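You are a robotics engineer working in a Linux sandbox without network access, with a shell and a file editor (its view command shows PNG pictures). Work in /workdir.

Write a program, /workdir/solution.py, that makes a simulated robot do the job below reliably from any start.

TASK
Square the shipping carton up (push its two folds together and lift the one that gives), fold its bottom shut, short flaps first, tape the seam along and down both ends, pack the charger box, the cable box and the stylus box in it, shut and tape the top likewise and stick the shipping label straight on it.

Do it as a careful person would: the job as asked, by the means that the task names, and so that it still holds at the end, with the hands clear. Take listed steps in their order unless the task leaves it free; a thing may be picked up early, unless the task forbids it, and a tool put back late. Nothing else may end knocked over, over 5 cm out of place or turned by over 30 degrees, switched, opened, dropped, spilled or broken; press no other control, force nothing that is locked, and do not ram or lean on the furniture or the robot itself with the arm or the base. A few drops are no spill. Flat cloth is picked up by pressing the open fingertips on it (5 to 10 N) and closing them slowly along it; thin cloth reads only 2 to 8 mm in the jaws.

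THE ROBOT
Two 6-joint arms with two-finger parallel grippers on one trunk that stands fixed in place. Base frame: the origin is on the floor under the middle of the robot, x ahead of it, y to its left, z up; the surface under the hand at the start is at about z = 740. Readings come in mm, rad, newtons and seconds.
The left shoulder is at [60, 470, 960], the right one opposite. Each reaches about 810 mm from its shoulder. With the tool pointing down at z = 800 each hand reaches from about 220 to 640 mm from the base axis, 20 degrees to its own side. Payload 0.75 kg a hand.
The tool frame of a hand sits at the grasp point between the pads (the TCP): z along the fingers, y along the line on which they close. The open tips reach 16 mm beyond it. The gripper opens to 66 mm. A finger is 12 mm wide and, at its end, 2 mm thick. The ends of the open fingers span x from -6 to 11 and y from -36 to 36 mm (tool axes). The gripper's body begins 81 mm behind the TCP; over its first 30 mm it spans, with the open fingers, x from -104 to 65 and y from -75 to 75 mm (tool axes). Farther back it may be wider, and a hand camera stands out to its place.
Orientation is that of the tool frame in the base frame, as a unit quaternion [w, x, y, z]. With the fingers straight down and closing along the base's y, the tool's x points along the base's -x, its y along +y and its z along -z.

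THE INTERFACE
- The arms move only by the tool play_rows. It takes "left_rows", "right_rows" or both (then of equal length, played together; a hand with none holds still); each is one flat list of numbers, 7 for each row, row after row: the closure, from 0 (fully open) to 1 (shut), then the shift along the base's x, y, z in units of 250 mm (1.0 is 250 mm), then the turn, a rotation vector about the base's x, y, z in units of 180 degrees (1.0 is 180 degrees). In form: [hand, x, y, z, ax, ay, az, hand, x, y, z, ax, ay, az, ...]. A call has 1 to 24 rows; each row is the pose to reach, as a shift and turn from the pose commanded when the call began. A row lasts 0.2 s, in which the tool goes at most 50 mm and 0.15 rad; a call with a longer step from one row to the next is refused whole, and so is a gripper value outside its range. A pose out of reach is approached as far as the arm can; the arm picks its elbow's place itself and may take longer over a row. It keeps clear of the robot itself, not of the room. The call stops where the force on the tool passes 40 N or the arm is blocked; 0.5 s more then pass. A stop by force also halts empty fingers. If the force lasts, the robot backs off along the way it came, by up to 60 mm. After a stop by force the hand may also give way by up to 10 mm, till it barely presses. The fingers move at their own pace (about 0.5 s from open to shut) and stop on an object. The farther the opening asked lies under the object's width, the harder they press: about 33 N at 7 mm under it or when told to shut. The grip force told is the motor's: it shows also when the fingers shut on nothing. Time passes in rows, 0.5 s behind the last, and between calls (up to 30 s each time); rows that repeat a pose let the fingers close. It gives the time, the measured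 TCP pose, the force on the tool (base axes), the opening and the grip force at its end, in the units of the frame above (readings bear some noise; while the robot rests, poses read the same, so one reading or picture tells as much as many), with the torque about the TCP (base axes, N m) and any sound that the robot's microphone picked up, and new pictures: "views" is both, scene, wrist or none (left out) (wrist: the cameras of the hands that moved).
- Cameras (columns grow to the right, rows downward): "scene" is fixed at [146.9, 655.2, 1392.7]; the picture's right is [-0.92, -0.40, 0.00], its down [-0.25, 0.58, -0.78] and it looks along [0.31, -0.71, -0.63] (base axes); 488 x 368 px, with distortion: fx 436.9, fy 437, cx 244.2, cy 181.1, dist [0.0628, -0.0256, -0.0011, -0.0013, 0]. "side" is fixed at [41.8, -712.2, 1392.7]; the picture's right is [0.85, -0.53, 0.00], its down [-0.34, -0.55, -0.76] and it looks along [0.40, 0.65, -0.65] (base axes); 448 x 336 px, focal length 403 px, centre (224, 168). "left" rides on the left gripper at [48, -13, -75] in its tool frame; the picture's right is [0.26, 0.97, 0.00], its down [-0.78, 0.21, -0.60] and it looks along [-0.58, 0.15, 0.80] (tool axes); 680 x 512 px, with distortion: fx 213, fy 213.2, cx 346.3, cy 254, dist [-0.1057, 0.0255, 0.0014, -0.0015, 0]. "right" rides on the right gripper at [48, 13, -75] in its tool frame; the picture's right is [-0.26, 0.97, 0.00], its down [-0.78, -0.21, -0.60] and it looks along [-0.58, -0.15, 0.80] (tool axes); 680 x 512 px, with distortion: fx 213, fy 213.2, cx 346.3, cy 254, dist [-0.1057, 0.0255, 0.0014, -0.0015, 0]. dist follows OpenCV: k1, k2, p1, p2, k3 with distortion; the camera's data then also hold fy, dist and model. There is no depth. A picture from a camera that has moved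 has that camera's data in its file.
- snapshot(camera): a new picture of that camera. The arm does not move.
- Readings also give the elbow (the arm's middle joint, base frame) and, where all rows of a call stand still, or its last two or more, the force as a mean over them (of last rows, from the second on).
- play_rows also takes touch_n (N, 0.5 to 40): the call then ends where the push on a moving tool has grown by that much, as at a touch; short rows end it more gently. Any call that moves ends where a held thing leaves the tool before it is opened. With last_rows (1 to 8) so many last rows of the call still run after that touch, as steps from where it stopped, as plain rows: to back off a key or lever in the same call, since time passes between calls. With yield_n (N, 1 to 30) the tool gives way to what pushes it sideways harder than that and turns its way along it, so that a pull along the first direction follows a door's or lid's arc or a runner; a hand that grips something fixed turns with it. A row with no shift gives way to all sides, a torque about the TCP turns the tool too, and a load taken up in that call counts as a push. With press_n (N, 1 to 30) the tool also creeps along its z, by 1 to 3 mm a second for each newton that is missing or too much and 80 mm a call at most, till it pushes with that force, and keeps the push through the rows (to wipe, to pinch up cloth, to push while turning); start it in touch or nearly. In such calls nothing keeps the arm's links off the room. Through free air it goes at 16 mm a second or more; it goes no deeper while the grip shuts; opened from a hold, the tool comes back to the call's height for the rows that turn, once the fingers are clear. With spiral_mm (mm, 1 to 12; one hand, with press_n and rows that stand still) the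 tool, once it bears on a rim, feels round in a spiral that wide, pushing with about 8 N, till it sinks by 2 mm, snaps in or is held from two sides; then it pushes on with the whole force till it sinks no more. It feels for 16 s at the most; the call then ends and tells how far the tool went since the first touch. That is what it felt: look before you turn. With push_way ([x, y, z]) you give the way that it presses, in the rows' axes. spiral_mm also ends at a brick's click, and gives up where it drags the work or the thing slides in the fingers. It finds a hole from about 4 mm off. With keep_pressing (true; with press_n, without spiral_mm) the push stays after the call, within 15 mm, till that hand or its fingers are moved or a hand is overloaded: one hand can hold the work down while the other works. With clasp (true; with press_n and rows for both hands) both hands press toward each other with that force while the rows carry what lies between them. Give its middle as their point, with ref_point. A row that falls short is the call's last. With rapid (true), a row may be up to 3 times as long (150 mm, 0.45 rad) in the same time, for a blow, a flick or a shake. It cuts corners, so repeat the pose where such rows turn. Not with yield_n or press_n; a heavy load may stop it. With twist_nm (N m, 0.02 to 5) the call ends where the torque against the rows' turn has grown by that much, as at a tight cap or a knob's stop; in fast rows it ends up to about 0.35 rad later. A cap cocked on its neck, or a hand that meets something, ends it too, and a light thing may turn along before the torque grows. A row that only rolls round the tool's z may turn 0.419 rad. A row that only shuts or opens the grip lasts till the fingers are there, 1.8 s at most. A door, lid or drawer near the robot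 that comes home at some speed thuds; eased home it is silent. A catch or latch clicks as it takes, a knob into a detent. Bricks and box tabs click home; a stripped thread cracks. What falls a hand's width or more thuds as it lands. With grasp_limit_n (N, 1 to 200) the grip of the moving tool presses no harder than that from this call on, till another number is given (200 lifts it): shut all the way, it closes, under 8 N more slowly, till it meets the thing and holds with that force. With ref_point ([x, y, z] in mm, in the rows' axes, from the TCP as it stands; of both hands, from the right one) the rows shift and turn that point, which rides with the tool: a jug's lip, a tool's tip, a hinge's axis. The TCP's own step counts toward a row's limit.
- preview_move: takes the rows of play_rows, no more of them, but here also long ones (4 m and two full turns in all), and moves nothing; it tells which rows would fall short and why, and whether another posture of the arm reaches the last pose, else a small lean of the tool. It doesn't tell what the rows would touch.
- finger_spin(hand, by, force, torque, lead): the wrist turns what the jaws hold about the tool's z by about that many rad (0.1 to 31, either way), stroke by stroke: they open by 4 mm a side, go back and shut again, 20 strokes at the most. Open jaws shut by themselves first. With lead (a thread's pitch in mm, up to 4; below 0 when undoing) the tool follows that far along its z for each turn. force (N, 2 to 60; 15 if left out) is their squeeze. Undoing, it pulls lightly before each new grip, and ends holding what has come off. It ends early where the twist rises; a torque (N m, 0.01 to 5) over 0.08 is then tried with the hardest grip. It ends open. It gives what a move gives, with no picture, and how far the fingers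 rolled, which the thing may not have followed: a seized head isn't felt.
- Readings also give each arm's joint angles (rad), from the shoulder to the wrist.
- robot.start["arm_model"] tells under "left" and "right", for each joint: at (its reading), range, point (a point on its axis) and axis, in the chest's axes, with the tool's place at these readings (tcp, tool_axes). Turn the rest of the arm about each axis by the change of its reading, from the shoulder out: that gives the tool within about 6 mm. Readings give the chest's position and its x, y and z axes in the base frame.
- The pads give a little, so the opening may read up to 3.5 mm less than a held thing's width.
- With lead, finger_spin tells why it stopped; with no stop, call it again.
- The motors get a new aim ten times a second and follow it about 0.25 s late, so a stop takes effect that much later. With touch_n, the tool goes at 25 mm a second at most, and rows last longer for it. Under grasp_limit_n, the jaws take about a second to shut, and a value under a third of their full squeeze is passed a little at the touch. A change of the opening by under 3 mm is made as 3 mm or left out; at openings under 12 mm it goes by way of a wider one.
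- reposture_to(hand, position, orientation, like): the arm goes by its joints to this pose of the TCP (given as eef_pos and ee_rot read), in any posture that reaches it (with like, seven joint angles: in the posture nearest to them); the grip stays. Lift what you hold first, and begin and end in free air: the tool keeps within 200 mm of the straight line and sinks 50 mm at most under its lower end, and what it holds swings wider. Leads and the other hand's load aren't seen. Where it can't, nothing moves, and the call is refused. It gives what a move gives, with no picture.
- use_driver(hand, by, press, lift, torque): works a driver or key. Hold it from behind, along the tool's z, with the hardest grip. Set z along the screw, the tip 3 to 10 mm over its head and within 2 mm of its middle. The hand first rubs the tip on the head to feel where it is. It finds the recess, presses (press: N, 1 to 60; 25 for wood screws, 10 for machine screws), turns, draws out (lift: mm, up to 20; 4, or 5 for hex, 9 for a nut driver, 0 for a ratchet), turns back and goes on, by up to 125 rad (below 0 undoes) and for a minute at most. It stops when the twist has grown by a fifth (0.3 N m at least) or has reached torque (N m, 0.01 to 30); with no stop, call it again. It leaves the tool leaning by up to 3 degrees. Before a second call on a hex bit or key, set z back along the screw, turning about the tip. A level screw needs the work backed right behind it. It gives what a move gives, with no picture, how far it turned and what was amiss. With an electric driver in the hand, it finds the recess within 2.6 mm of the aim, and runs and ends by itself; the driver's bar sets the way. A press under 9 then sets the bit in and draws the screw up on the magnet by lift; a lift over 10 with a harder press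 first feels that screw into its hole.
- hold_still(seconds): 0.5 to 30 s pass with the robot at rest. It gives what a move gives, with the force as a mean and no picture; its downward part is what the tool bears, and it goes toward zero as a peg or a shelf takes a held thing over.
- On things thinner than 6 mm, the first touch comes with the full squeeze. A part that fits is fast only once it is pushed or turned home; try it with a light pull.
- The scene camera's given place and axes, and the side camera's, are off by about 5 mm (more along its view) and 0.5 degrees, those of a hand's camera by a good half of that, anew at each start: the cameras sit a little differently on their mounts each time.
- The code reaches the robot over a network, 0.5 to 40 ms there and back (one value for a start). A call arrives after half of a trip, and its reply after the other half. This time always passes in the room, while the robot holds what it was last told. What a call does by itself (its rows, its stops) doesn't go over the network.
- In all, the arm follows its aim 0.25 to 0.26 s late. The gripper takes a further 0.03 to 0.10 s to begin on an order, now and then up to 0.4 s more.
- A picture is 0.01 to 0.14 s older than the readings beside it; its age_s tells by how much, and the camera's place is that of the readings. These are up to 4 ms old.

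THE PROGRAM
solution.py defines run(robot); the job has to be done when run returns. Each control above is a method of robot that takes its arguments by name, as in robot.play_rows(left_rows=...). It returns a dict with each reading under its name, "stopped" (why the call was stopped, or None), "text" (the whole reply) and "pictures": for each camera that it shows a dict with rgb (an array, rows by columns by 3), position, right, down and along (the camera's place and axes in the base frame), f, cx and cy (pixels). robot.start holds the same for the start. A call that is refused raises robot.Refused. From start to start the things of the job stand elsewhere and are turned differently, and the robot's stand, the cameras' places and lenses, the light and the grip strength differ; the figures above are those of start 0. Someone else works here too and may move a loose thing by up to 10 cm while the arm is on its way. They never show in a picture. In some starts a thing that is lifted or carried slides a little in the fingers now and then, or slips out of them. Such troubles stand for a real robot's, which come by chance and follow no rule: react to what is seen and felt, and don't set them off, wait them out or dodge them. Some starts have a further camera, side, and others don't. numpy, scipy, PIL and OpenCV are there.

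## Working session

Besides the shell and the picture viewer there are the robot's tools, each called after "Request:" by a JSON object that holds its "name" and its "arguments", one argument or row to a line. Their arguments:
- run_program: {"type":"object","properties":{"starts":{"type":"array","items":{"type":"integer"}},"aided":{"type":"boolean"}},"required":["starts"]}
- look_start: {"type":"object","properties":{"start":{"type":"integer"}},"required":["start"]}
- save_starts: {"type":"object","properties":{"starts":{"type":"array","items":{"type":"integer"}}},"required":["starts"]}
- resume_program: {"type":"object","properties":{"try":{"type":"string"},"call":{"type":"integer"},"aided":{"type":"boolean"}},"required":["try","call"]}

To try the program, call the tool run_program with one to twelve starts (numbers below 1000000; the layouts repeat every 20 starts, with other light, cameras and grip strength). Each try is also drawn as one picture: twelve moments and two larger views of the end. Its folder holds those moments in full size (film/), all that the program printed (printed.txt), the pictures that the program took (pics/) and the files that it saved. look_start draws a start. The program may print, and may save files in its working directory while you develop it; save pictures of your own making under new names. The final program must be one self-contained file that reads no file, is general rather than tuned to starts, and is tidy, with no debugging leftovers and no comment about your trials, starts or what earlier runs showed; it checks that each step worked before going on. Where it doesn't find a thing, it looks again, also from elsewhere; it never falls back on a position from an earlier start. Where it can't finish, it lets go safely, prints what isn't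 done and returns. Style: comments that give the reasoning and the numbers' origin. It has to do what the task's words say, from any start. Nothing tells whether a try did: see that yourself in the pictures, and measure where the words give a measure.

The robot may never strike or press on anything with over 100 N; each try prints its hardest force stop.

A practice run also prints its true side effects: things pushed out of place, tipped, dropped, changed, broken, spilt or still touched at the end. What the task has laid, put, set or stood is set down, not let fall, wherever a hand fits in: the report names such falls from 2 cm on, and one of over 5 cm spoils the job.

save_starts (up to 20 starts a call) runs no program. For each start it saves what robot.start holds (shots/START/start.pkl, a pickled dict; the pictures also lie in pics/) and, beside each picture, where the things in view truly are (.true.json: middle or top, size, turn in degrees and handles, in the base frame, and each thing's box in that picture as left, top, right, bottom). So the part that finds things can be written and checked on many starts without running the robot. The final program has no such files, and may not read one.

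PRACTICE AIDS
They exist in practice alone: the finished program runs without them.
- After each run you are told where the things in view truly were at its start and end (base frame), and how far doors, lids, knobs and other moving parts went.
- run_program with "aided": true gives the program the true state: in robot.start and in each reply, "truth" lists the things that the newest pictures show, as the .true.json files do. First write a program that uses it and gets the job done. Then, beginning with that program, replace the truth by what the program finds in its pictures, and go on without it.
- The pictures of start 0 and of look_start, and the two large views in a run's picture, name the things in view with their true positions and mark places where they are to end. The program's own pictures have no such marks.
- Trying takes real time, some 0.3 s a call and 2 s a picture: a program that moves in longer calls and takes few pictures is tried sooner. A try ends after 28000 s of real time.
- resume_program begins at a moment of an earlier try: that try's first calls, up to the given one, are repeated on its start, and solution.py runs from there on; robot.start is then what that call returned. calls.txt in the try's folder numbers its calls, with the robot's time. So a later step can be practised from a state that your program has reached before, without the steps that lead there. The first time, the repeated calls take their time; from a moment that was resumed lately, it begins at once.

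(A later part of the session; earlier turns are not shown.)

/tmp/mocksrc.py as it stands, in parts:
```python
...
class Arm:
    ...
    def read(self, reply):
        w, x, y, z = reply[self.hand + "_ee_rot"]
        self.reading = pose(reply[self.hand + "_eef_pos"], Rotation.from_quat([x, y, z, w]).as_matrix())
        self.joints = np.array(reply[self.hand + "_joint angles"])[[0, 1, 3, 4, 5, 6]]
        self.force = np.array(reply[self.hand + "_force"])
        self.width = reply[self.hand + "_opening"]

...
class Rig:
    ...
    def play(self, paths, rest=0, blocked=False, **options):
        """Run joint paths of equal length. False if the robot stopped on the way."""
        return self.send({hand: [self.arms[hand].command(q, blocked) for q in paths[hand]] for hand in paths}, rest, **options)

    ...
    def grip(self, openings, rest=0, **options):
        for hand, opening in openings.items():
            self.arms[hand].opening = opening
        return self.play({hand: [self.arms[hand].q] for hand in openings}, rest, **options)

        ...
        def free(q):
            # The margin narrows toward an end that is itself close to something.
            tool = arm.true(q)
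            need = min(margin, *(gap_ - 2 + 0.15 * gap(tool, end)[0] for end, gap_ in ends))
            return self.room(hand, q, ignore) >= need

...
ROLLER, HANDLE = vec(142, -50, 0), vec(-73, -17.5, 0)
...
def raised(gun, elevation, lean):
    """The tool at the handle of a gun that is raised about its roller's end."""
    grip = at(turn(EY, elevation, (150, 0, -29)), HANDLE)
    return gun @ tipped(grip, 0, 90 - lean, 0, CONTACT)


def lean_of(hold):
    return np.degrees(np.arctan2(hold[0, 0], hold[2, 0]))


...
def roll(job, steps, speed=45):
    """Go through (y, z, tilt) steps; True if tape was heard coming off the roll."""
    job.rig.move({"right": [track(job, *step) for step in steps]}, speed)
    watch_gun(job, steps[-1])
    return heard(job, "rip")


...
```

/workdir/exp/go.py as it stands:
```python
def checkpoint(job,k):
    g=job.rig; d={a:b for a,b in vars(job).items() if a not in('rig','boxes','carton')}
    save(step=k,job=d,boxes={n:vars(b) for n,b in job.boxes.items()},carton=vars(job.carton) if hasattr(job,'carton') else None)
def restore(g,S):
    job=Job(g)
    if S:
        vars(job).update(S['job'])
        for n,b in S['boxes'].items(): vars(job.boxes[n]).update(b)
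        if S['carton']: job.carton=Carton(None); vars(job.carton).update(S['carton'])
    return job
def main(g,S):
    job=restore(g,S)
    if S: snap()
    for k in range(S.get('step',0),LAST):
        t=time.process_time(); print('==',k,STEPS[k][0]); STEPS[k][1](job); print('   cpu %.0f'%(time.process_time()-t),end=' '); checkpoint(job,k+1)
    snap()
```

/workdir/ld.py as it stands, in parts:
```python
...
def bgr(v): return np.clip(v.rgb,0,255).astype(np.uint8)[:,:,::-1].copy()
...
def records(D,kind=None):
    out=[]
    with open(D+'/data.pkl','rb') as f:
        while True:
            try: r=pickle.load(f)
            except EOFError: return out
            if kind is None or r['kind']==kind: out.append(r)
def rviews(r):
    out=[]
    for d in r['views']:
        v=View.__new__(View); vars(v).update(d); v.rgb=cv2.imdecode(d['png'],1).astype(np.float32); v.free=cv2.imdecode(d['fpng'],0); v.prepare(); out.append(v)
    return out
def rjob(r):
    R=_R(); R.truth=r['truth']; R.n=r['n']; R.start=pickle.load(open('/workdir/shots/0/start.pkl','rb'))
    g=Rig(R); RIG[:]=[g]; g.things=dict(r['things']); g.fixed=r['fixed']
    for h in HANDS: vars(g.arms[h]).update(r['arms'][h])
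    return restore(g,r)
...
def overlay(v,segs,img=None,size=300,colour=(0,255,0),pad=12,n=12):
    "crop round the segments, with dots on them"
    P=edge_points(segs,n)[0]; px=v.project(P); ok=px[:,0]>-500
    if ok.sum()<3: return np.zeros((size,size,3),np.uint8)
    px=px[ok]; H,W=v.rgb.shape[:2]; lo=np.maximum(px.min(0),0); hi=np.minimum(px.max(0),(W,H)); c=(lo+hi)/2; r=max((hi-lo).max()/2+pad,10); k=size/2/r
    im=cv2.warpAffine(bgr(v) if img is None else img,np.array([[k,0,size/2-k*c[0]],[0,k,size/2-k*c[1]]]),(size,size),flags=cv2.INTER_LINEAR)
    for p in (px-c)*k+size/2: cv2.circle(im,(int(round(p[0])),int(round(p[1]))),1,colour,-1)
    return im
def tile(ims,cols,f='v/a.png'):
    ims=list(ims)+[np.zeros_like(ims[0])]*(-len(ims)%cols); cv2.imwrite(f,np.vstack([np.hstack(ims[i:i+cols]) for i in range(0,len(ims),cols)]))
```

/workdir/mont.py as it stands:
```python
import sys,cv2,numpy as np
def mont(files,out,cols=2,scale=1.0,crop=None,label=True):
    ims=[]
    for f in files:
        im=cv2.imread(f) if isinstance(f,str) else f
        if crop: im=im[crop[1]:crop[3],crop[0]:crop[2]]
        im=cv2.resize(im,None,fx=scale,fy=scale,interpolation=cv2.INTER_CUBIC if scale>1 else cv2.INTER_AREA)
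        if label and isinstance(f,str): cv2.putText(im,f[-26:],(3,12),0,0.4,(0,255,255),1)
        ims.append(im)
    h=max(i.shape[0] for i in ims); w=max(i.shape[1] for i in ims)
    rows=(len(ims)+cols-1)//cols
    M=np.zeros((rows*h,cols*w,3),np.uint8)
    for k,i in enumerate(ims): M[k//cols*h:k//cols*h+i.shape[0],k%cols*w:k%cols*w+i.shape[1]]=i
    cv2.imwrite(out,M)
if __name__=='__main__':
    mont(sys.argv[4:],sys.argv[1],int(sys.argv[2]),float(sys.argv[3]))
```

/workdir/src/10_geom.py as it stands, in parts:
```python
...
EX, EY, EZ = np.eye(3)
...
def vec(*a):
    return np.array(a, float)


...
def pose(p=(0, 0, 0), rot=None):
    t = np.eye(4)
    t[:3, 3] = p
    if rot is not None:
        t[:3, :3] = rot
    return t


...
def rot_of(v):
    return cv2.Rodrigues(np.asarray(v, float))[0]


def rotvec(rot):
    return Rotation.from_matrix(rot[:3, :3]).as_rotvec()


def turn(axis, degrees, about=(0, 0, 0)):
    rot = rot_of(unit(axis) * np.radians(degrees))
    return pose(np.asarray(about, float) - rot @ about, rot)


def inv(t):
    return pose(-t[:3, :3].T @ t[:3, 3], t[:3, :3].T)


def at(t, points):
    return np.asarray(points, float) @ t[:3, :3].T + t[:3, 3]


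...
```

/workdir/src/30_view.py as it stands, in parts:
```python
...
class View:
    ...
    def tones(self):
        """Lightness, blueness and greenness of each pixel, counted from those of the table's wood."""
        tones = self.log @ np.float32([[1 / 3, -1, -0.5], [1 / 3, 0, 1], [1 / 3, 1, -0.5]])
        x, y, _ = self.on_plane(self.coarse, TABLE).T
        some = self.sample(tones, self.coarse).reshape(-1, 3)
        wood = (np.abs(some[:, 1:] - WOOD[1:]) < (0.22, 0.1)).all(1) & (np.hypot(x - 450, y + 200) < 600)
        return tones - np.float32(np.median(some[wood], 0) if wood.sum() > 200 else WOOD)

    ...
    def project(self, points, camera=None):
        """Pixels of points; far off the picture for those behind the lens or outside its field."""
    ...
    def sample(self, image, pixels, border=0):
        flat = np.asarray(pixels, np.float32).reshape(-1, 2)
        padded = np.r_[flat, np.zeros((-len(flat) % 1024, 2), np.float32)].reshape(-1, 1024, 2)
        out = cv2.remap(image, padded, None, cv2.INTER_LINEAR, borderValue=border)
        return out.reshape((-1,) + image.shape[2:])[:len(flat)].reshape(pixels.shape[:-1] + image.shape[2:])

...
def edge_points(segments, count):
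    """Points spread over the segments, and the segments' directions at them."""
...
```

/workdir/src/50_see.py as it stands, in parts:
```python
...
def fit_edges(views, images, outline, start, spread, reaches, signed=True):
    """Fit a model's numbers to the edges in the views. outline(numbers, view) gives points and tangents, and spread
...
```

View /workdir/v/a.png

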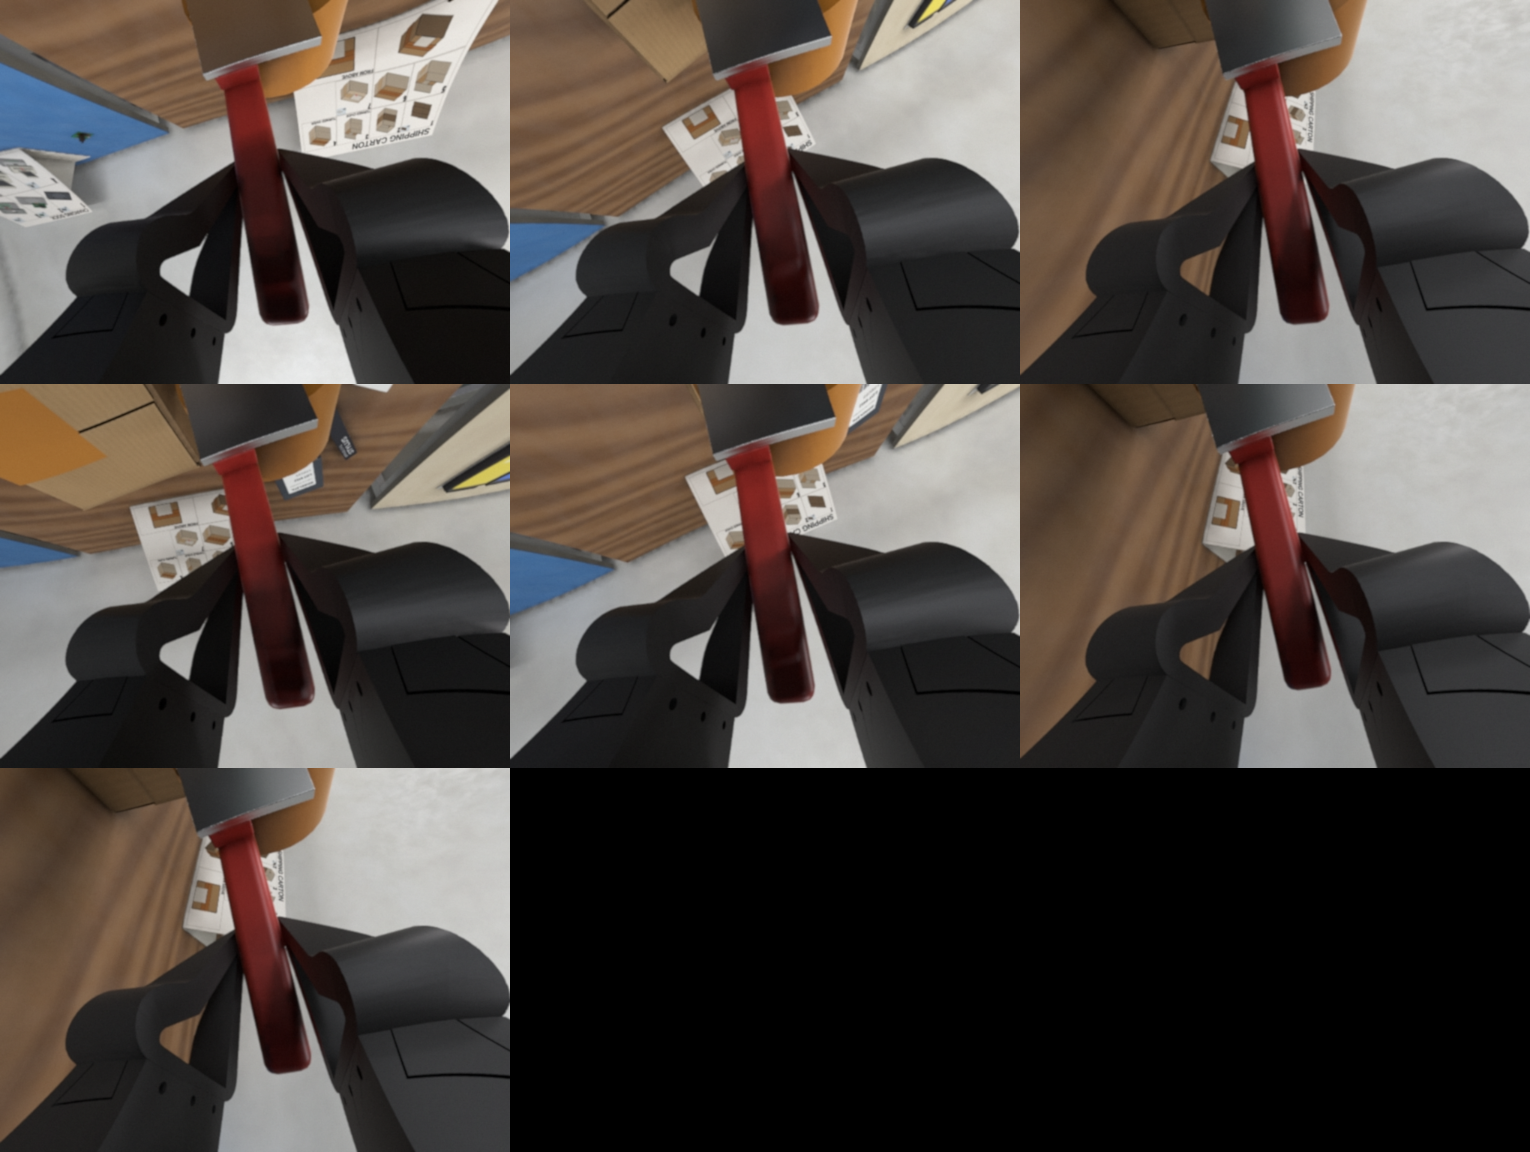

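```bash
cd /workdir && cat > src/56_see_held.py <<'E'


# ------------------------------------------------- seeing what a hand holds

def gun_edges():
    """What the right hand's camera shows of the gun: the handle, the plate's end and sides, the roll's rim."""
    handle = [(-50, -28, -12), (-100, -28, -12), (-152, -28, -12), (-152, -7, -12), (-100, -7, -12), (-50, -7, -12)]
    plate = [(5, -35, -29), (-39, -30, -29), (-39, -3, -29), (-39, 24, -29), (5, 24, -29)]
    return list(zip(handle, handle[1:])) + list(zip(plate, plate[1:]))


def fit_hold(view, tool, guess):
    """The gun's pose in the hand: it can swing about the fingertips, slide between them, and has some play."""
    points, tangents = edge_points(gun_edges(), 8)

    def placed(d):
        return tool @ guess @ pose(HANDLE + d[:3], rot_of(np.radians(d[3:]))) @ pose(-HANDLE)

    def outline(d, _=None):
        return at(placed(d), points), tangents @ placed(d)[:3, :3].T, np.ones(len(points), bool)

    d, share = fit_edges([view], [view.tones], outline, np.zeros(6), (8, 2, 6, 3, 10, 6), (4, 3, 2, 1.5, 1), False)
    return inv(tool) @ placed(d), share
E
cat > /tmp/a.py <<'E'
import sys; sys.path.insert(0,'/workdir')
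from ld import *
R=records('runs/077_start0','hold'); ims=[]
for r in R:
    job=rjob(r); v=rviews(r)[1]; v.free[:]=1; T=job.rig.arms['right'].tool; H=inv(T)@r['true']
    G,share=fit_hold(v,T,H); D=inv(H)@G
    print(r['n'],round(lean_of(H),1),round(lean_of(G),1),'handle',at(G,HANDLE),'d handle',at(D,HANDLE)-HANDLE,'d roller',at(D,ROLLER)-ROLLER,np.degrees(rotvec(D)),round(share,2))
    ims.append(overlay(v,at(T@G,np.array(gun_edges(),float)),size=500,n=8))
tile(ims[::2][:6],3)
E
python3 /tmp/a.py
```

```text
276 42.7 37.7 handle [9.4 1.2 8.5] d handle [-1.1 -2.  -0. ] d roller [ -3.4 -10.5  18.1] [ 0.9 -5.  -2.2] 0.68
290 42.9 36.9 handle [15.7  1.5 14.5] d handle [ 4.8 -2.4  0.3] d roller [  2.1 -11.   23.6] [-1.8 -5.9 -2.4] 0.55
295 42.7 36.9 handle [15.2  1.7 14.2] d handle [ 4.2 -2.3  0.3] d roller [  1.1 -12.9  22.8] [-1.7 -5.7 -2.9] 0.56
301 43.3 45.6 handle [14.8  3.1 10.1] d handle [ 1.8 -1.1 -2.4] d roller [  1.9   0.4 -10.2] [-2.   2.3  0.4] 0.49
309 43.8 46.7 handle [ 8.8  0.6 11.7] d handle [-5.3 -0.7  2.3] d roller [-5.2  1.6 -8.2] [-0.5  2.9  0.6] 0.83
314 43.3 45.8 handle [ 8.1  1.  11.7] d handle [-5.3 -0.4  3.6] d roller [-5.6 -1.  -5.6] [-0.3  2.5 -0.2] 0.85
332 43.1 37.3 handle [9.6 1.1 6.9] d handle [-2.7 -2.6 -0.6] d roller [ -5.1 -10.6  20.1] [ 1.1 -5.7 -2.1] 0.76
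337 42.9 37.4 handle [9.2 1.3 7.1] d handle [-2.9 -2.6 -0.2] d roller [ -5.4 -11.6  19.8] [ 1.1 -5.6 -2.4] 0.73
355 45.6 48.6 handle [ 9.4  0.7 11.4] d handle [-2.3 -2.6  2.9] d roller [-2.4 -1.2 -7.7] [-0.8  2.9  0.4] 0.86
363 46.1 49.6 handle [13.5  0.6 16. ] d handle [-5.9 -0.7  2.7] d roller [ -6.    0.9 -10. ] [-0.5  3.5  0.4] 0.88
368 45.9 50.1 handle [12.8  0.6 15.6] d handle [-5.9 -0.9  3. ] d roller [ -6.2   0.5 -12.5] [0.2 4.1 0.4] 0.87
373 46.0 50.1 handle [13.   0.5 15.6] d handle [-6.2 -0.4  2.9] d roller [ -6.6   0.6 -12.5] [0.2 4.1 0.3] 0.87
378 45.8 50.7 handle [13.   0.6 15.1] d handle [-6.5 -0.3  2.7] d roller [ -6.9   2.3 -16. ] [0.2 5.  0.7] 0.87
```

View /workdir/v/a.png

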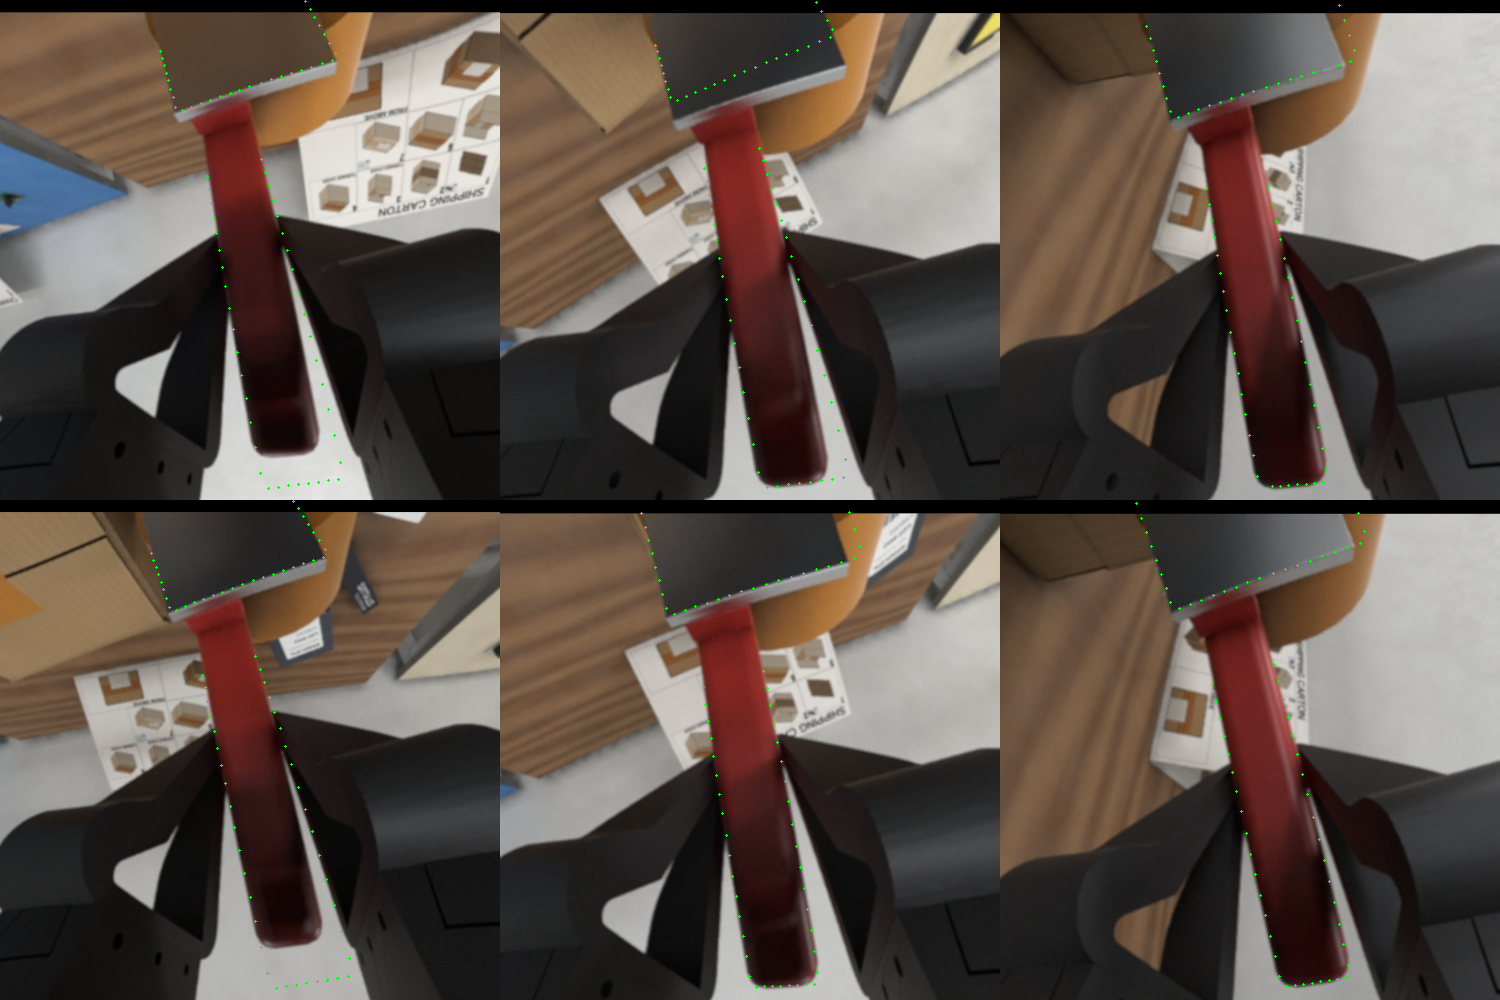

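```bash
cd /workdir && cat > /tmp/a.py <<'E'
import sys; sys.path.insert(0,'/workdir')
from ld import *
R=records('runs/077_start0','hold'); ims=[]
for r in (R[0],R[6],R[10]):
    v=rviews(r)[1]; t=v.log@np.float32([[1 / 3, -1, -0.5], [1 / 3, 0, 1], [1 / 3, 1, -0.5]])
    c=(slice(0,470),slice(220,480))
    ims+=[cv2.resize(x[c],None,fx=1.25,fy=1.25) for x in [bgr(v),cv2.applyColorMap(np.uint8(np.clip(128+t[...,2]*250,0,255)),cv2.COLORMAP_JET),cv2.applyColorMap(np.uint8(np.clip(200+t[...,1]*120,0,255)),cv2.COLORMAP_JET)]]
tile(ims[:3]+ims[6:],6)
E
python3 /tmp/a.py
```

```text
(no output)
```

View /workdir/v/a.png

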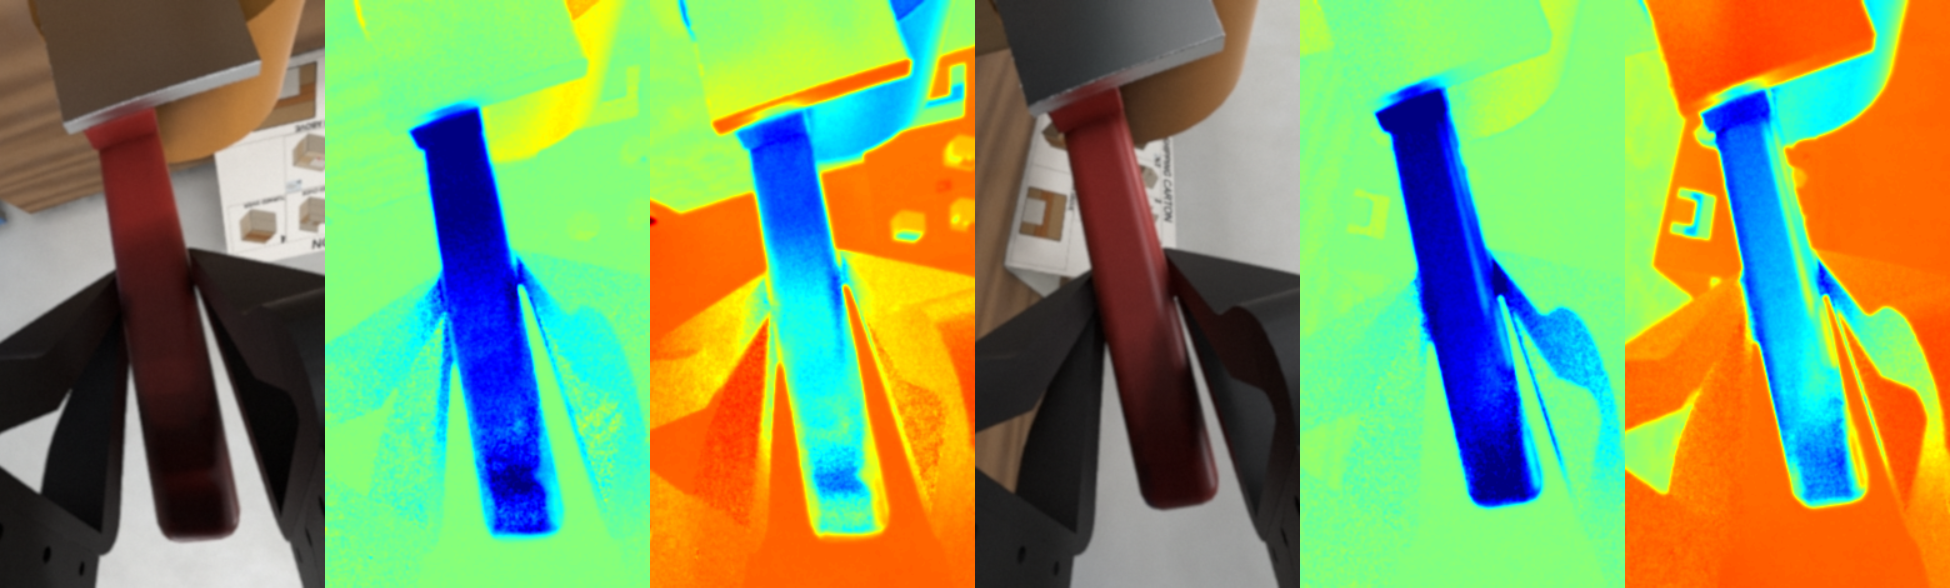

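```bash
cd /workdir && cat > src/56_see_held.py <<'E'


# ------------------------------------------------- seeing what a hand holds

def gun_edges(p=np.zeros(8)):
    """What the right hand's camera shows of the gun: the handle, and the plate's end and sides."""
    handle = [(-48, -28 - p[0], -12), (-100, -28 - p[1], -12), (-152 + p[2], -28 - p[1], -12), (-152 + p[2], -7 + p[1], -12), (-100, -7 + p[1], -12), (-48, -7 + p[0], -12)]
    plate = [(-9, -33.5 + p[3], -29), (-39, -30 + p[4], -29), (-39, 24 + p[5], -29), (-9, 24 + p[6], -29)]
    return list(zip(handle, handle[1:])) + [((-39, -28, -26 + p[7]), (-39, 22, -26 + p[7]))] + list(zip(plate, plate[1:]))


def swung(gun, d):
    """The gun shifted in its own axes and turned by degrees about the grip."""
    return gun @ pose(HANDLE + d[:3], rot_of(np.radians(d[3:]))) @ pose(-HANDLE)


def fit_hold(view, gun):
    """The held gun's pose: it can swing about the fingertips, slide between them, and has some play."""
    spread = vec(8, 2, 6, 3, 15, 6)
    red = cv2.morphologyEx(np.uint8(view.tones[..., 2] < -0.22), cv2.MORPH_OPEN, np.ones((15, 15), np.uint8))
    outside = cv2.distanceTransform(1 - red, cv2.DIST_L2, 3) - cv2.distanceTransform(red, cv2.DIST_L2, 3)
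    rim = edge_points(gun_edges()[:5] + [((-39, -26, -26), (-39, -9, -26))], 6)[0]
    d = optimize.least_squares(lambda d: np.r_[view.sample(outside, view.project(at(swung(gun, d), rim)), 99) / 3, 2 * d / spread],
                               np.zeros(6), loss="soft_l1", diff_step=None, x_scale=spread, jac=lambda d: jac(d)).x
    return swung(gun, d)
E
cat > /tmp/a.py <<'E'
import sys; sys.path.insert(0,'/workdir')
from ld import *
def coarse(view,gun):
    spread = vec(8, 2, 6, 3, 15, 6)
    red = cv2.morphologyEx(np.uint8(view.tones[..., 2] < -0.22), cv2.MORPH_OPEN, np.ones((15, 15), np.uint8))
    outside = cv2.distanceTransform(1 - red, cv2.DIST_L2, 3) - cv2.distanceTransform(red, cv2.DIST_L2, 3)
    rim = edge_points(gun_edges()[:5] + [((-39, -26, -26), (-39, -9, -26))], 6)[0]
    def f(d): return np.r_[ndimage.map_coordinates(outside, view.project(at(swung(gun, d), rim)).T[::-1], order=1, mode='nearest') / 3, 2 * d / spread]
    return swung(gun, optimize.least_squares(f, np.zeros(6), loss="soft_l1", x_scale=spread).x)
R=records('runs/077_start0','hold'); ims=[]; P=[]
for r in R:
    job=rjob(r); v=rviews(r)[1]; v.free[:]=1; T=job.rig.arms['right'].tool; H=inv(T)@r['true']
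    g0=T@inv(raised(np.eye(4),90,50))@turn(EY,90,(150,0,-29))
    G=coarse(v,g0); l0=lean_of(inv(T)@G)
    def outline(d,_):
        p,t=edge_points(gun_edges(d[6:]),8); F=swung(G,d[:6]); return at(F,p),t@F[:3,:3].T,np.ones(len(p),bool)
    G=swung(G,vec(0,0,0,0,lean_of(H)-l0,0)); 
    d,share=fit_edges([v],[v.rgb/100],outline,np.zeros(14),(8,2,6,2,.3,6,1,1,2,2,2,2,2,1),(2.5,2,1.5,1,.7),False)
    F=swung(G,d[:6]); D=inv(r['true'])@F; P.append(d[6:])
    print(r['n'],round(lean_of(H),1),round(l0,1),round(lean_of(inv(T)@F),1),'handle',at(inv(T)@F,HANDLE),'d roller',at(D,ROLLER)-ROLLER,np.degrees(rotvec(D)),round(share,2),d[6:])
    ims.append(overlay(v,at(F,np.array(gun_edges(d[6:]),float)),size=600,n=8))
print(np.median(P,0))
tile([ims[0],ims[6],ims[10]],3)
E
python3 /tmp/a.py
```

```text
276 42.7 50.3 42.8 handle [ 1.7 -0.   7.8] d roller [-6.9 -3.   3.6] [2.3 0.1 0.1] 0.55 [ 0.1  0.2  0.   0.1  0.4  0.7 -0.2 -0.2]
290 42.9 54.8 42.9 handle [ 8.7  0.6 10.1] d roller [-3.2 -2.9  2.4] [0.1 0.  0.1] 0.77 [-0.2 -0.2 -0.  -0.3 -0.6 -0.5 -0.1  0.5]
295 42.7 49.2 42.7 handle [ 3.6  0.2 12.4] d roller [-5.2 -5.2  7.4] [ 0.2  0.  -0.4] 0.77 [ 0.3  0.5  1.2 -1.2 -1.   0.7  0.9  0.1]
301 43.3 49.4 43.3 handle [ 2.1  0.1 12.6] d roller [-5.  -2.3  8.1] [0.6 0.  0.4] 0.69 [ 0.5  0.8  1.2  0.1 -0.3  0.8  1.   0.1]
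309 43.8 51.6 43.9 handle [5.9 0.2 8.8] d roller [-9.4 -0.6  1.5] [1.1 0.1 0.1] 0.68 [-0.1 -0.1 -0.  -0.4 -0.7  0.1 -0.  -0. ]
314 43.3 49.9 43.3 handle [0.3 0.6 7. ] d roller [-14.2  -2.2   6. ] [-0.   0.  -0.4] 0.6 [ 0.2  0.3 -0.  -0.6 -0.4 -0.3  0.4  0.1]
332 43.1 48.3 43.1 handle [2.7 0.2 8.7] d roller [-6.  -3.1  5.9] [-0.4 -0.   0.1] 0.62 [ 0.1  0.2 -0.  -0.4 -0.4 -0.1 -0.1  0.2]
337 42.9 51.5 43.0 handle [5.  0.9 6.2] d roller [-6.4 -3.1  1.9] [0.3 0.  0. ] 0.65 [-0.3 -0.3 -0.  -0.1 -0.5  0.4  0.2 -0. ]
355 45.6 52.4 45.7 handle [ 1.6 -0.2  7.9] d roller [-10.5  -4.3   5.5] [ 0.5  0.  -0.2] 0.62 [ 0.2  0.3 -0.  -0.4 -0.2 -0.  -0.2 -0.1]
363 46.1 61.5 46.2 handle [3.2 0.8 8.8] d roller [-18.    1.3   3.9] [1.  0.  0.6] 0.58 [ 0.1  0.1  0.   0.2  1.1  0.1  0.5 -0. ]
368 45.9 50.0 46.0 handle [2.  0.2 9.6] d roller [-17.4   1.    5.8] [0.6 0.  0.7] 0.61 [ 0.3 -0.5 -0.  -0.7 -0.1  0.4 -0.  -0. ]
373 46.0 58.8 46.0 handle [ 2.7  0.4 10.7] d roller [-16.7   1.4   7.2] [-1.1 -0.   0.6] 0.55 [ 0.4 -0.4 -0.  -0.5 -0.  -0.1  0.3 -0. ]
378 45.8 50.2 45.8 handle [2.4 0.7 9.1] d roller [-18.3  -0.2   5.6] [0.2 0.  0.2] 0.61 [ 0.3  0.2  0.  -0.5  0.4 -0.1  0.1  0.2]
[ 0.2  0.2 -0.  -0.4 -0.3  0.1  0.1 -0. ]
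```

View /workdir/v/a.png

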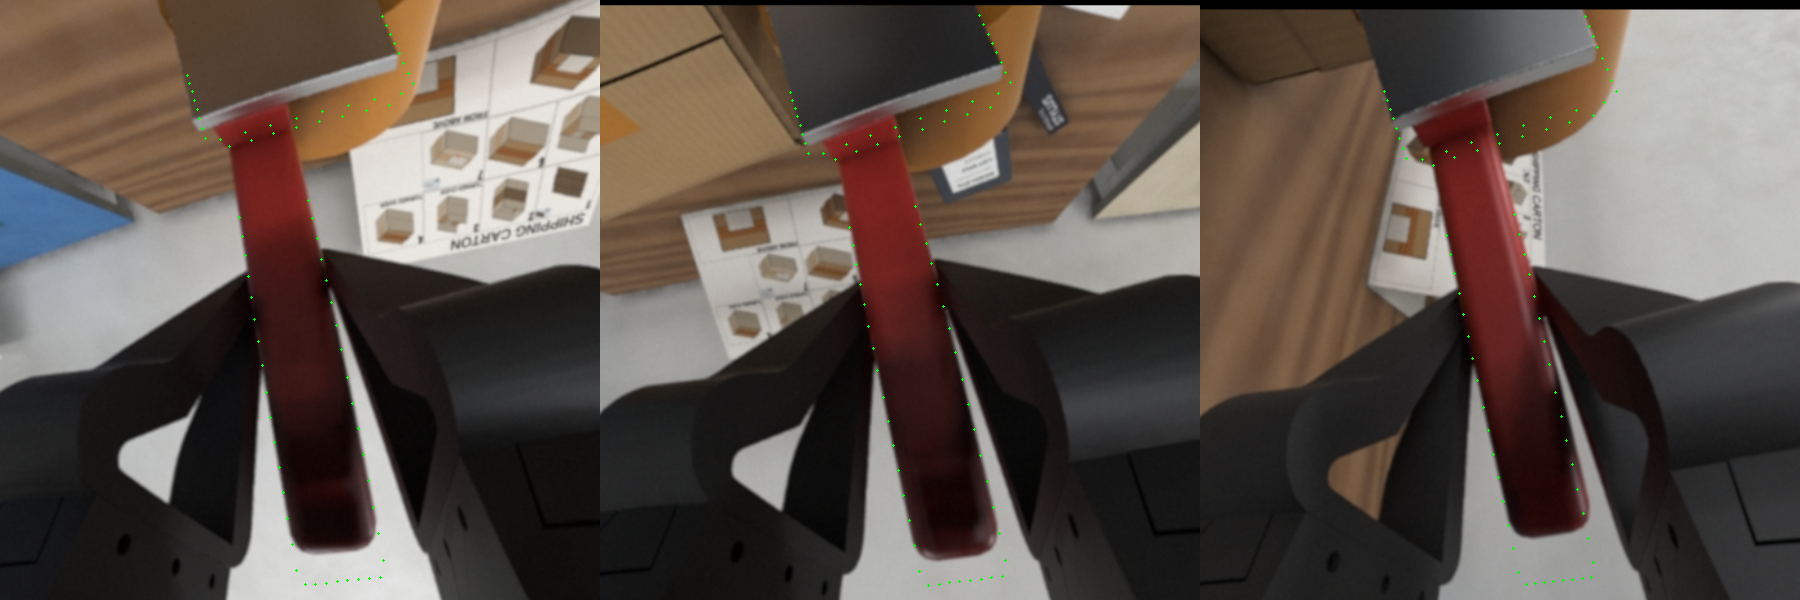

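```bash
cd /workdir && python3 - <<'E'
s=open('/tmp/a.py').read()
s=s.replace("def coarse(view,gun):\n    spread = vec(8, 2, 6, 3, 15, 6)","def coarse(view,gun):\n    spread = vec(8, 2, 6, 3, .2, 6)")
s=s.replace("turn(EY,90,(150,0,-29))\n","turn(EY,90,(150,0,-29)); g0=swung(g0,vec(0,0,0,0,lean_of(H)-50,0))\n")
s=s.replace("(2.5,2,1.5,1,.7)","(3,2.5,2,1.5,1,.7)")
open('/tmp/a.py','w').write(s)
E
python3 /tmp/a.py
```

```text
276 42.7 42.7 42.8 handle [ 2.8  0.2 12.3] d roller [-2.9 -3.   7.8] [-1.  0. -0.] 0.75 [ 0.4  0.6  1.4 -1.1 -1.   0.6  1.4  0.3]
290 42.9 42.9 42.9 handle [2.1 0.2 8.4] d roller [-8.9 -3.3  6. ] [-0.   0.   0.1] 0.65 [ 0.2  0.3 -0.  -0.4 -0.4  0.  -0.  -0.2]
295 42.7 42.7 42.7 handle [ 3.6  0.2 12.4] d roller [-5.3 -5.   7.6] [-0.2  0.  -0.3] 0.79 [ 0.3  0.5  1.2 -1.1 -1.   0.8  0.8 -0. ]
301 43.3 43.3 43.3 handle [ 4.5  0.3 12.4] d roller [-3.7 -4.1  6.7] [-0.2  0.  -0.1] 0.75 [ 0.3  0.5  0.9 -0.9 -1.   0.4  0.6 -0.1]
309 43.8 43.8 43.9 handle [ 4.1 -0.2 12.8] d roller [-7.7 -0.9  6.2] [0.  0.  0.1] 0.74 [ 0.3  0.5  1.2 -1.  -1.2  0.9  0.5  0. ]
314 43.3 43.3 43.3 handle [ 3.9  0.5 12.5] d roller [-7.8 -2.6  7.5] [-0.7  0.  -0.5] 0.75 [ 0.3  0.5  1.1 -1.  -1.1  0.7  1.1  0.2]
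332 43.1 43.1 43.1 handle [ 5.8 -0.3 12.6] d roller [-1.  -3.6  5.3] [0.8 0.1 0.1] 0.81 [ 0.1  0.3  0.5 -0.8 -1.4  0.2  0.3  0.1]
337 42.9 42.9 43.0 handle [ 2.6  0.2 12.9] d roller [-3.  -2.7  8.3] [0.1 0.  0.3] 0.68 [0.3 0.6 0.9 0.2 0.5 0.6 0.9 0.2]
355 45.6 45.7 45.7 handle [ 6.6 -0.2 13.3] d roller [-3.3 -4.9  6.2] [-0.1  0.  -0.4] 0.83 [ 0.1  0.4  0.4 -0.6 -1.  -0.1  0.3  0.1]
363 46.1 46.1 46.1 handle [2.8 0.6 9.5] d roller [-18.1  -0.8   5.4] [0.  0.  0.1] 0.62 [ 0.2  0.2 -0.  -0.1 -0.3 -0.1  0.1 -0. ]
368 45.9 45.9 46.0 handle [2.  0.7 8.9] d roller [-18.3  -1.2   5.2] [0.7 0.  0. ] 0.64 [ 0.2  0.2  0.  -0.4  0.   0.4 -0.  -0. ]
373 46.0 46.0 46.0 handle [2.5 0.7 9.2] d roller [-18.2  -0.9   5.4] [ 0.3  0.  -0.1] 0.58 [ 0.3  0.2  0.  -0.3  0.   0.1 -0.1  0. ]
378 45.8 45.8 45.8 handle [2.  0.6 8.7] d roller [-18.8  -0.3   5.2] [0.7 0.  0.1] 0.58 [ 0.2  0.2  0.  -0.4  0.1  0.2  0.1  0.1]
[ 0.3  0.4  0.5 -0.6 -1.   0.4  0.3  0. ]
```

```bash
cd /workdir && sed -i 's/ndimage.map_coordinates(outside,/ndimage.map_coordinates(outside.astype(float),/' /tmp/a.py && python3 /tmp/a.py
```

```text
276 42.7 42.8 42.7 handle [ 8.5  0.4 12.9] d roller [ 1.3 -3.9  3.8] [-0.3 -0.  -0.3] 0.89 [-0.   0.1 -0.3 -0.4 -0.9 -0.8 -0.4  0.5]
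290 42.9 42.9 42.9 handle [ 8.8  0.3 13.2] d roller [-0.9 -3.6  4.8] [-0.5 -0.  -0. ] 0.89 [ 0.   0.1 -0.3 -0.5 -0.8 -0.9 -0.6  0.6]
295 42.7 42.7 42.7 handle [ 3.3 -0.  13.4] d roller [-4.9 -6.3  8.7] [-0.5  0.  -0.6] 0.66 [ 0.4  0.6  0.3 -0.8 -0.9 -0.2 -0.1  0.1]
301 43.3 43.3 43.2 handle [ 8.4  0.7 12.8] d roller [-0.9 -4.3  4.4] [-0.3 -0.  -0.2] 0.89 [ 0.1  0.2 -0.3 -0.4 -0.9 -1.  -0.6  0.6]
309 43.8 43.9 43.8 handle [ 8.2  0.3 13.4] d roller [-4.5 -0.9  4.6] [-1.1 -0.   0. ] 0.88 [ 0.1  0.2 -0.2 -0.4 -1.  -0.8 -0.7  0.1]
314 43.3 43.3 43.3 handle [ 3.9  0.5 12.6] d roller [-7.8 -2.5  7.5] [-0.7  0.  -0.4] 0.75 [ 0.3  0.5  1.1 -1.1 -1.1  0.7  1.1  0.2]
332 43.1 43.1 43.0 handle [ 8.7 -0.1 12.9] d roller [ 1.1 -3.6  4.3] [-0.1 -0.  -0. ] 0.88 [-0.   0.  -0.4 -0.4 -1.  -0.9 -0.6  0.6]
337 42.9 43.0 43.0 handle [ 5.3  0.  12.8] d roller [-1.6 -4.8  6.4] [-0.   0.  -0.3] 0.8 [ 0.1  0.3  0.5 -0.7 -1.2  0.1  0.4  0.1]
355 45.6 45.7 45.7 handle [ 1.8 -0.8 14.1] d roller [-6.2 -6.  10.4] [-0.5  0.  -0.5] 0.64 [ 0.5  0.9  0.6 -0.8 -0.7 -0.   0.   0. ]
363 46.1 46.1 46.1 handle [ 5.7 -0.9 19.2] d roller [-9.6 -4.6 10.5] [-0.2  0.  -0.6] 0.66 [-0.   0.9  0.6 -0.6 -0.1  0.3  0.4  0. ]
368 45.9 45.9 46.0 handle [ 8.4  0.4 17.8] d roller [-7.6 -1.5  8.3] [-1.2  0.  -0.1] 0.77 [ 0.4  0.5  1.1 -1.2 -0.9  1.   0.7  0.2]
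373 46.0 46.0 46.0 handle [ 8.3  0.1 18. ] d roller [-8.  -2.1  8.5] [-1.1  0.  -0.3] 0.74 [ 0.3  0.6  0.9 -1.  -0.7  1.   0.3  0.2]
378 45.8 45.8 45.8 handle [ 8.2  0.3 17.7] d roller [-8.1 -0.6  8.5] [-1.4  0.   0. ] 0.81 [ 0.5  0.5  1.2 -1.2 -0.8  1.2  0.8  0.4]
[ 0.1  0.5  0.5 -0.7 -0.9 -0.   0.   0.2]
```

```bash
cd /workdir && cat > src/56_see_held.py <<'E'


# ------------------------------------------------- seeing what a hand holds
# What the right hand's camera shows of the gun: the handle, and the end and sides of the plate under the roll.

GRIP = [(-48, -28, -12), (-100, -28, -12), (-152, -28, -12), (-152, -7, -12), (-100, -7, -12), (-48, -7, -12)]
PLATE = [(-9, -34, -29), (-39, -31, -29), (-39, 23, -29), (-9, 23.4, -29)]


def swung(gun, d):
    """The gun shifted in its own axes and turned by degrees about the grip."""
    return gun @ pose(HANDLE + d[:3], rot_of(np.radians(d[3:]))) @ pose(-HANDLE)


def fit_hold(view, gun):
    """The held gun's pose: it can swing about the fingertips, slide between them, and has some play.
    Its red handle gives that roughly, all edges exactly."""
    handle, d = list(zip(GRIP[1:], GRIP)), np.zeros(6)
    for image, edges, reaches in (
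            (view.tones @ np.float32(REDDER), handle + [((-39, -26, -25.5), (-39, -9, -25.5))], (15, 12, 8, 5, 3)),
            (view.rgb / 100, handle + [((-39, -29, -25.5), (-39, 21, -25.5)), *zip(PLATE, PLATE[1:])], (3, 2, 1.5, 1, 0.7))):
        points, tangents = edge_points(edges, 10)

        def outline(d, _):
            return at(swung(gun, d), points), tangents @ swung(gun, d)[:3, :3].T, np.ones(len(points), bool)

        d, share = fit_edges([view], [image], outline, d, (12, 3, 8, 3, 20, 8), reaches, image.ndim == 2)
    return swung(gun, d), share
E
cat > /tmp/a.py <<'E'
import sys; sys.path.insert(0,'/workdir')
from ld import *
R=records('runs/077_start0','hold')
for r in R:
    job=rjob(r); v=rviews(r)[1]; v.free[:]=1; T=job.rig.arms['right'].tool; H=inv(T)@r['true']; o=''
    for l in (25,50,70):
        g0=T@inv(raised(np.eye(4),90,l))@turn(EY,90,(150,0,-29))
        F,share=fit_hold(v,g0); D=inv(r['true'])@F; o+=' | %.1f %.2f'%(lean_of(inv(T)@F),share)
        if l==50: e=(at(inv(T)@F,HANDLE),at(D,ROLLER)-ROLLER,np.degrees(rotvec(D)))
    print(r['n'],round(lean_of(H),1),o,*e)
E
python3 /tmp/a.py
```

```text
276 42.7  | 15.9 0.52 | 66.7 0.49 | 77.9 0.48 [ 2.9  1.  12.8] [-25.8 -27.  -77.9] [-0.6 23.9 -6.7]
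290 42.9  | 9.4 0.53 | 78.5 0.42 | 78.7 0.51 [ 5.7  0.7 16.4] [ -44.9  -26.  -113.9] [-1.  35.5 -6.2]
295 42.7  | 13.4 0.49 | 56.4 0.53 | 79.3 0.47 [5.  1.1 9.5] [-17.2 -26.7 -45.4] [-0.3 13.7 -6.4]
301 43.3  | 19.9 0.51 | 69.6 0.51 | 89.0 0.41 [ 2.5  0.4 13.7] [-34.5 -38.5 -84.2] [-0.2 26.2 -9.7]
309 43.8  | 19.4 0.52 | 71.6 0.49 | 77.0 0.52 [ 8.1 -0.  17.5] [-30.9 -24.9 -91.4] [-0.6 27.6 -6.5]
314 43.3  | 34.7 0.42 | 69.6 0.57 | 72.9 0.47 [ 3.9  0.6 19. ] [-30.6 -27.2 -81.9] [-0.3 26.2 -7.3]
332 43.1  | 8.7 0.44 | 54.7 0.50 | 81.3 0.39 [-2.5  1.5 10.2] [-15.7 -17.5 -32. ] [-0.4 11.5 -4. ]
337 42.9  | 9.7 0.43 | 57.5 0.55 | 75.6 0.42 [ 0.3  1.1 13.8] [-14.2 -20.6 -41.9] [-1.  14.5 -4.7]
355 45.6  | 25.3 0.60 | 69.6 0.46 | 75.2 0.47 [ 4.3  0.5 17.7] [-26.4 -32.2 -74.5] [-0.9 24.  -8. ]
363 46.1  | 8.6 0.36 | 55.7 0.58 | 79.5 0.59 [ 5.8  1.1 13.8] [-18.7 -15.5 -28.3] [-1.1  9.6 -4. ]
368 45.9  | 31.4 0.39 | 57.3 0.52 | 79.3 0.53 [ 6.8  0.5 14.2] [-18.7 -18.8 -35.1] [-1.1 11.4 -4.6]
373 46.0  | 23.3 0.56 | 76.9 0.45 | 74.6 0.56 [ 5.4  0.3 15.9] [-45.4 -21.2 -99.9] [-1.  30.8 -5.5]
378 45.8  | 32.3 0.63 | 75.5 0.52 | 73.8 0.57 [10.2 -0.1 19.8] [-36.3 -19.3 -96.2] [-1.4 29.5 -4.8]
```

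```bash
cd /workdir && sed -i 's/list(zip(GRIP\[1:\], GRIP))/list(zip(GRIP, GRIP[1:]))/; s/\[((-39, -26, -25.5), (-39, -9, -25.5))\]/[((-39, -9, -25.5), (-39, -26, -25.5))]/' src/56_see_held.py && python3 /tmp/a.py
```

```text
276 42.7  | 42.6 0.90 | 42.6 0.90 | 42.6 0.90 [ 8.6  0.5 12.6] [ 1.2 -3.6  3.9] [-0.2 -0.1 -0.2]
290 42.9  | 42.6 0.90 | 42.6 0.90 | 44.7 0.89 [ 8.9  0.3 13. ] [-1.  -3.7  5.6] [-0.3 -0.3 -0. ]
295 42.7  | 42.5 0.91 | 44.6 0.90 | 42.6 0.91 [ 8.   0.9 11.5] [-2.8 -2.8 -3.3] [-0.2  1.9  0.1]
301 43.3  | 42.8 0.91 | 44.5 0.87 | 49.7 0.72 [ 8.2  1.  11.7] [-1.5 -2.2 -1.2] [-0.1  1.3  0.2]
309 43.8  | 43.3 0.90 | 45.1 0.89 | 48.7 0.80 [ 8.7  0.5 12.2] [-4.8  0.8 -1.8] [-0.2  1.2  0.4]
314 43.3  | 43.4 0.90 | 43.4 0.90 | 50.0 0.78 [ 8.5  0.8 12.7] [-4.6 -2.9  3.8] [-0.3  0.1 -0.6]
332 43.1  | 42.8 0.90 | 44.7 0.86 | 52.3 0.80 [ 8.5  0.3 11.6] [ 0.2 -1.3 -2.8] [-0.   1.7  0.5]
337 42.9  | 42.7 0.90 | 44.8 0.87 | 45.6 0.85 [ 8.1  0.5 11.5] [-0.4 -2.5 -3.4] [0.1 1.9 0.2]
355 45.6  | 45.1 0.91 | 47.0 0.90 | 67.3 0.70 [ 9.4  0.5 12.2] [-1.8 -2.4 -1.4] [-0.3  1.3  0.1]
363 46.1  | 46.3 0.91 | 47.8 0.91 | 48.2 0.89 [13.5  0.4 16.5] [-5.5  0.  -3.3] [0.1 1.7 0.2]
368 45.9  | 46.4 0.90 | 48.1 0.91 | 48.4 0.89 [13.   0.5 16.3] [-5.3 -0.4 -4.9] [0.4 2.2 0.2]
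373 46.0  | 46.4 0.91 | 48.3 0.91 | 48.3 0.91 [13.2  0.5 16.1] [-5.8 -0.  -5.6] [0.3 2.3 0.1]
378 45.8  | 46.4 0.90 | 47.7 0.90 | 50.3 0.92 [13.2  0.3 16.4] [-5.5  0.3 -4. ] [0.2 2.  0.2]
```

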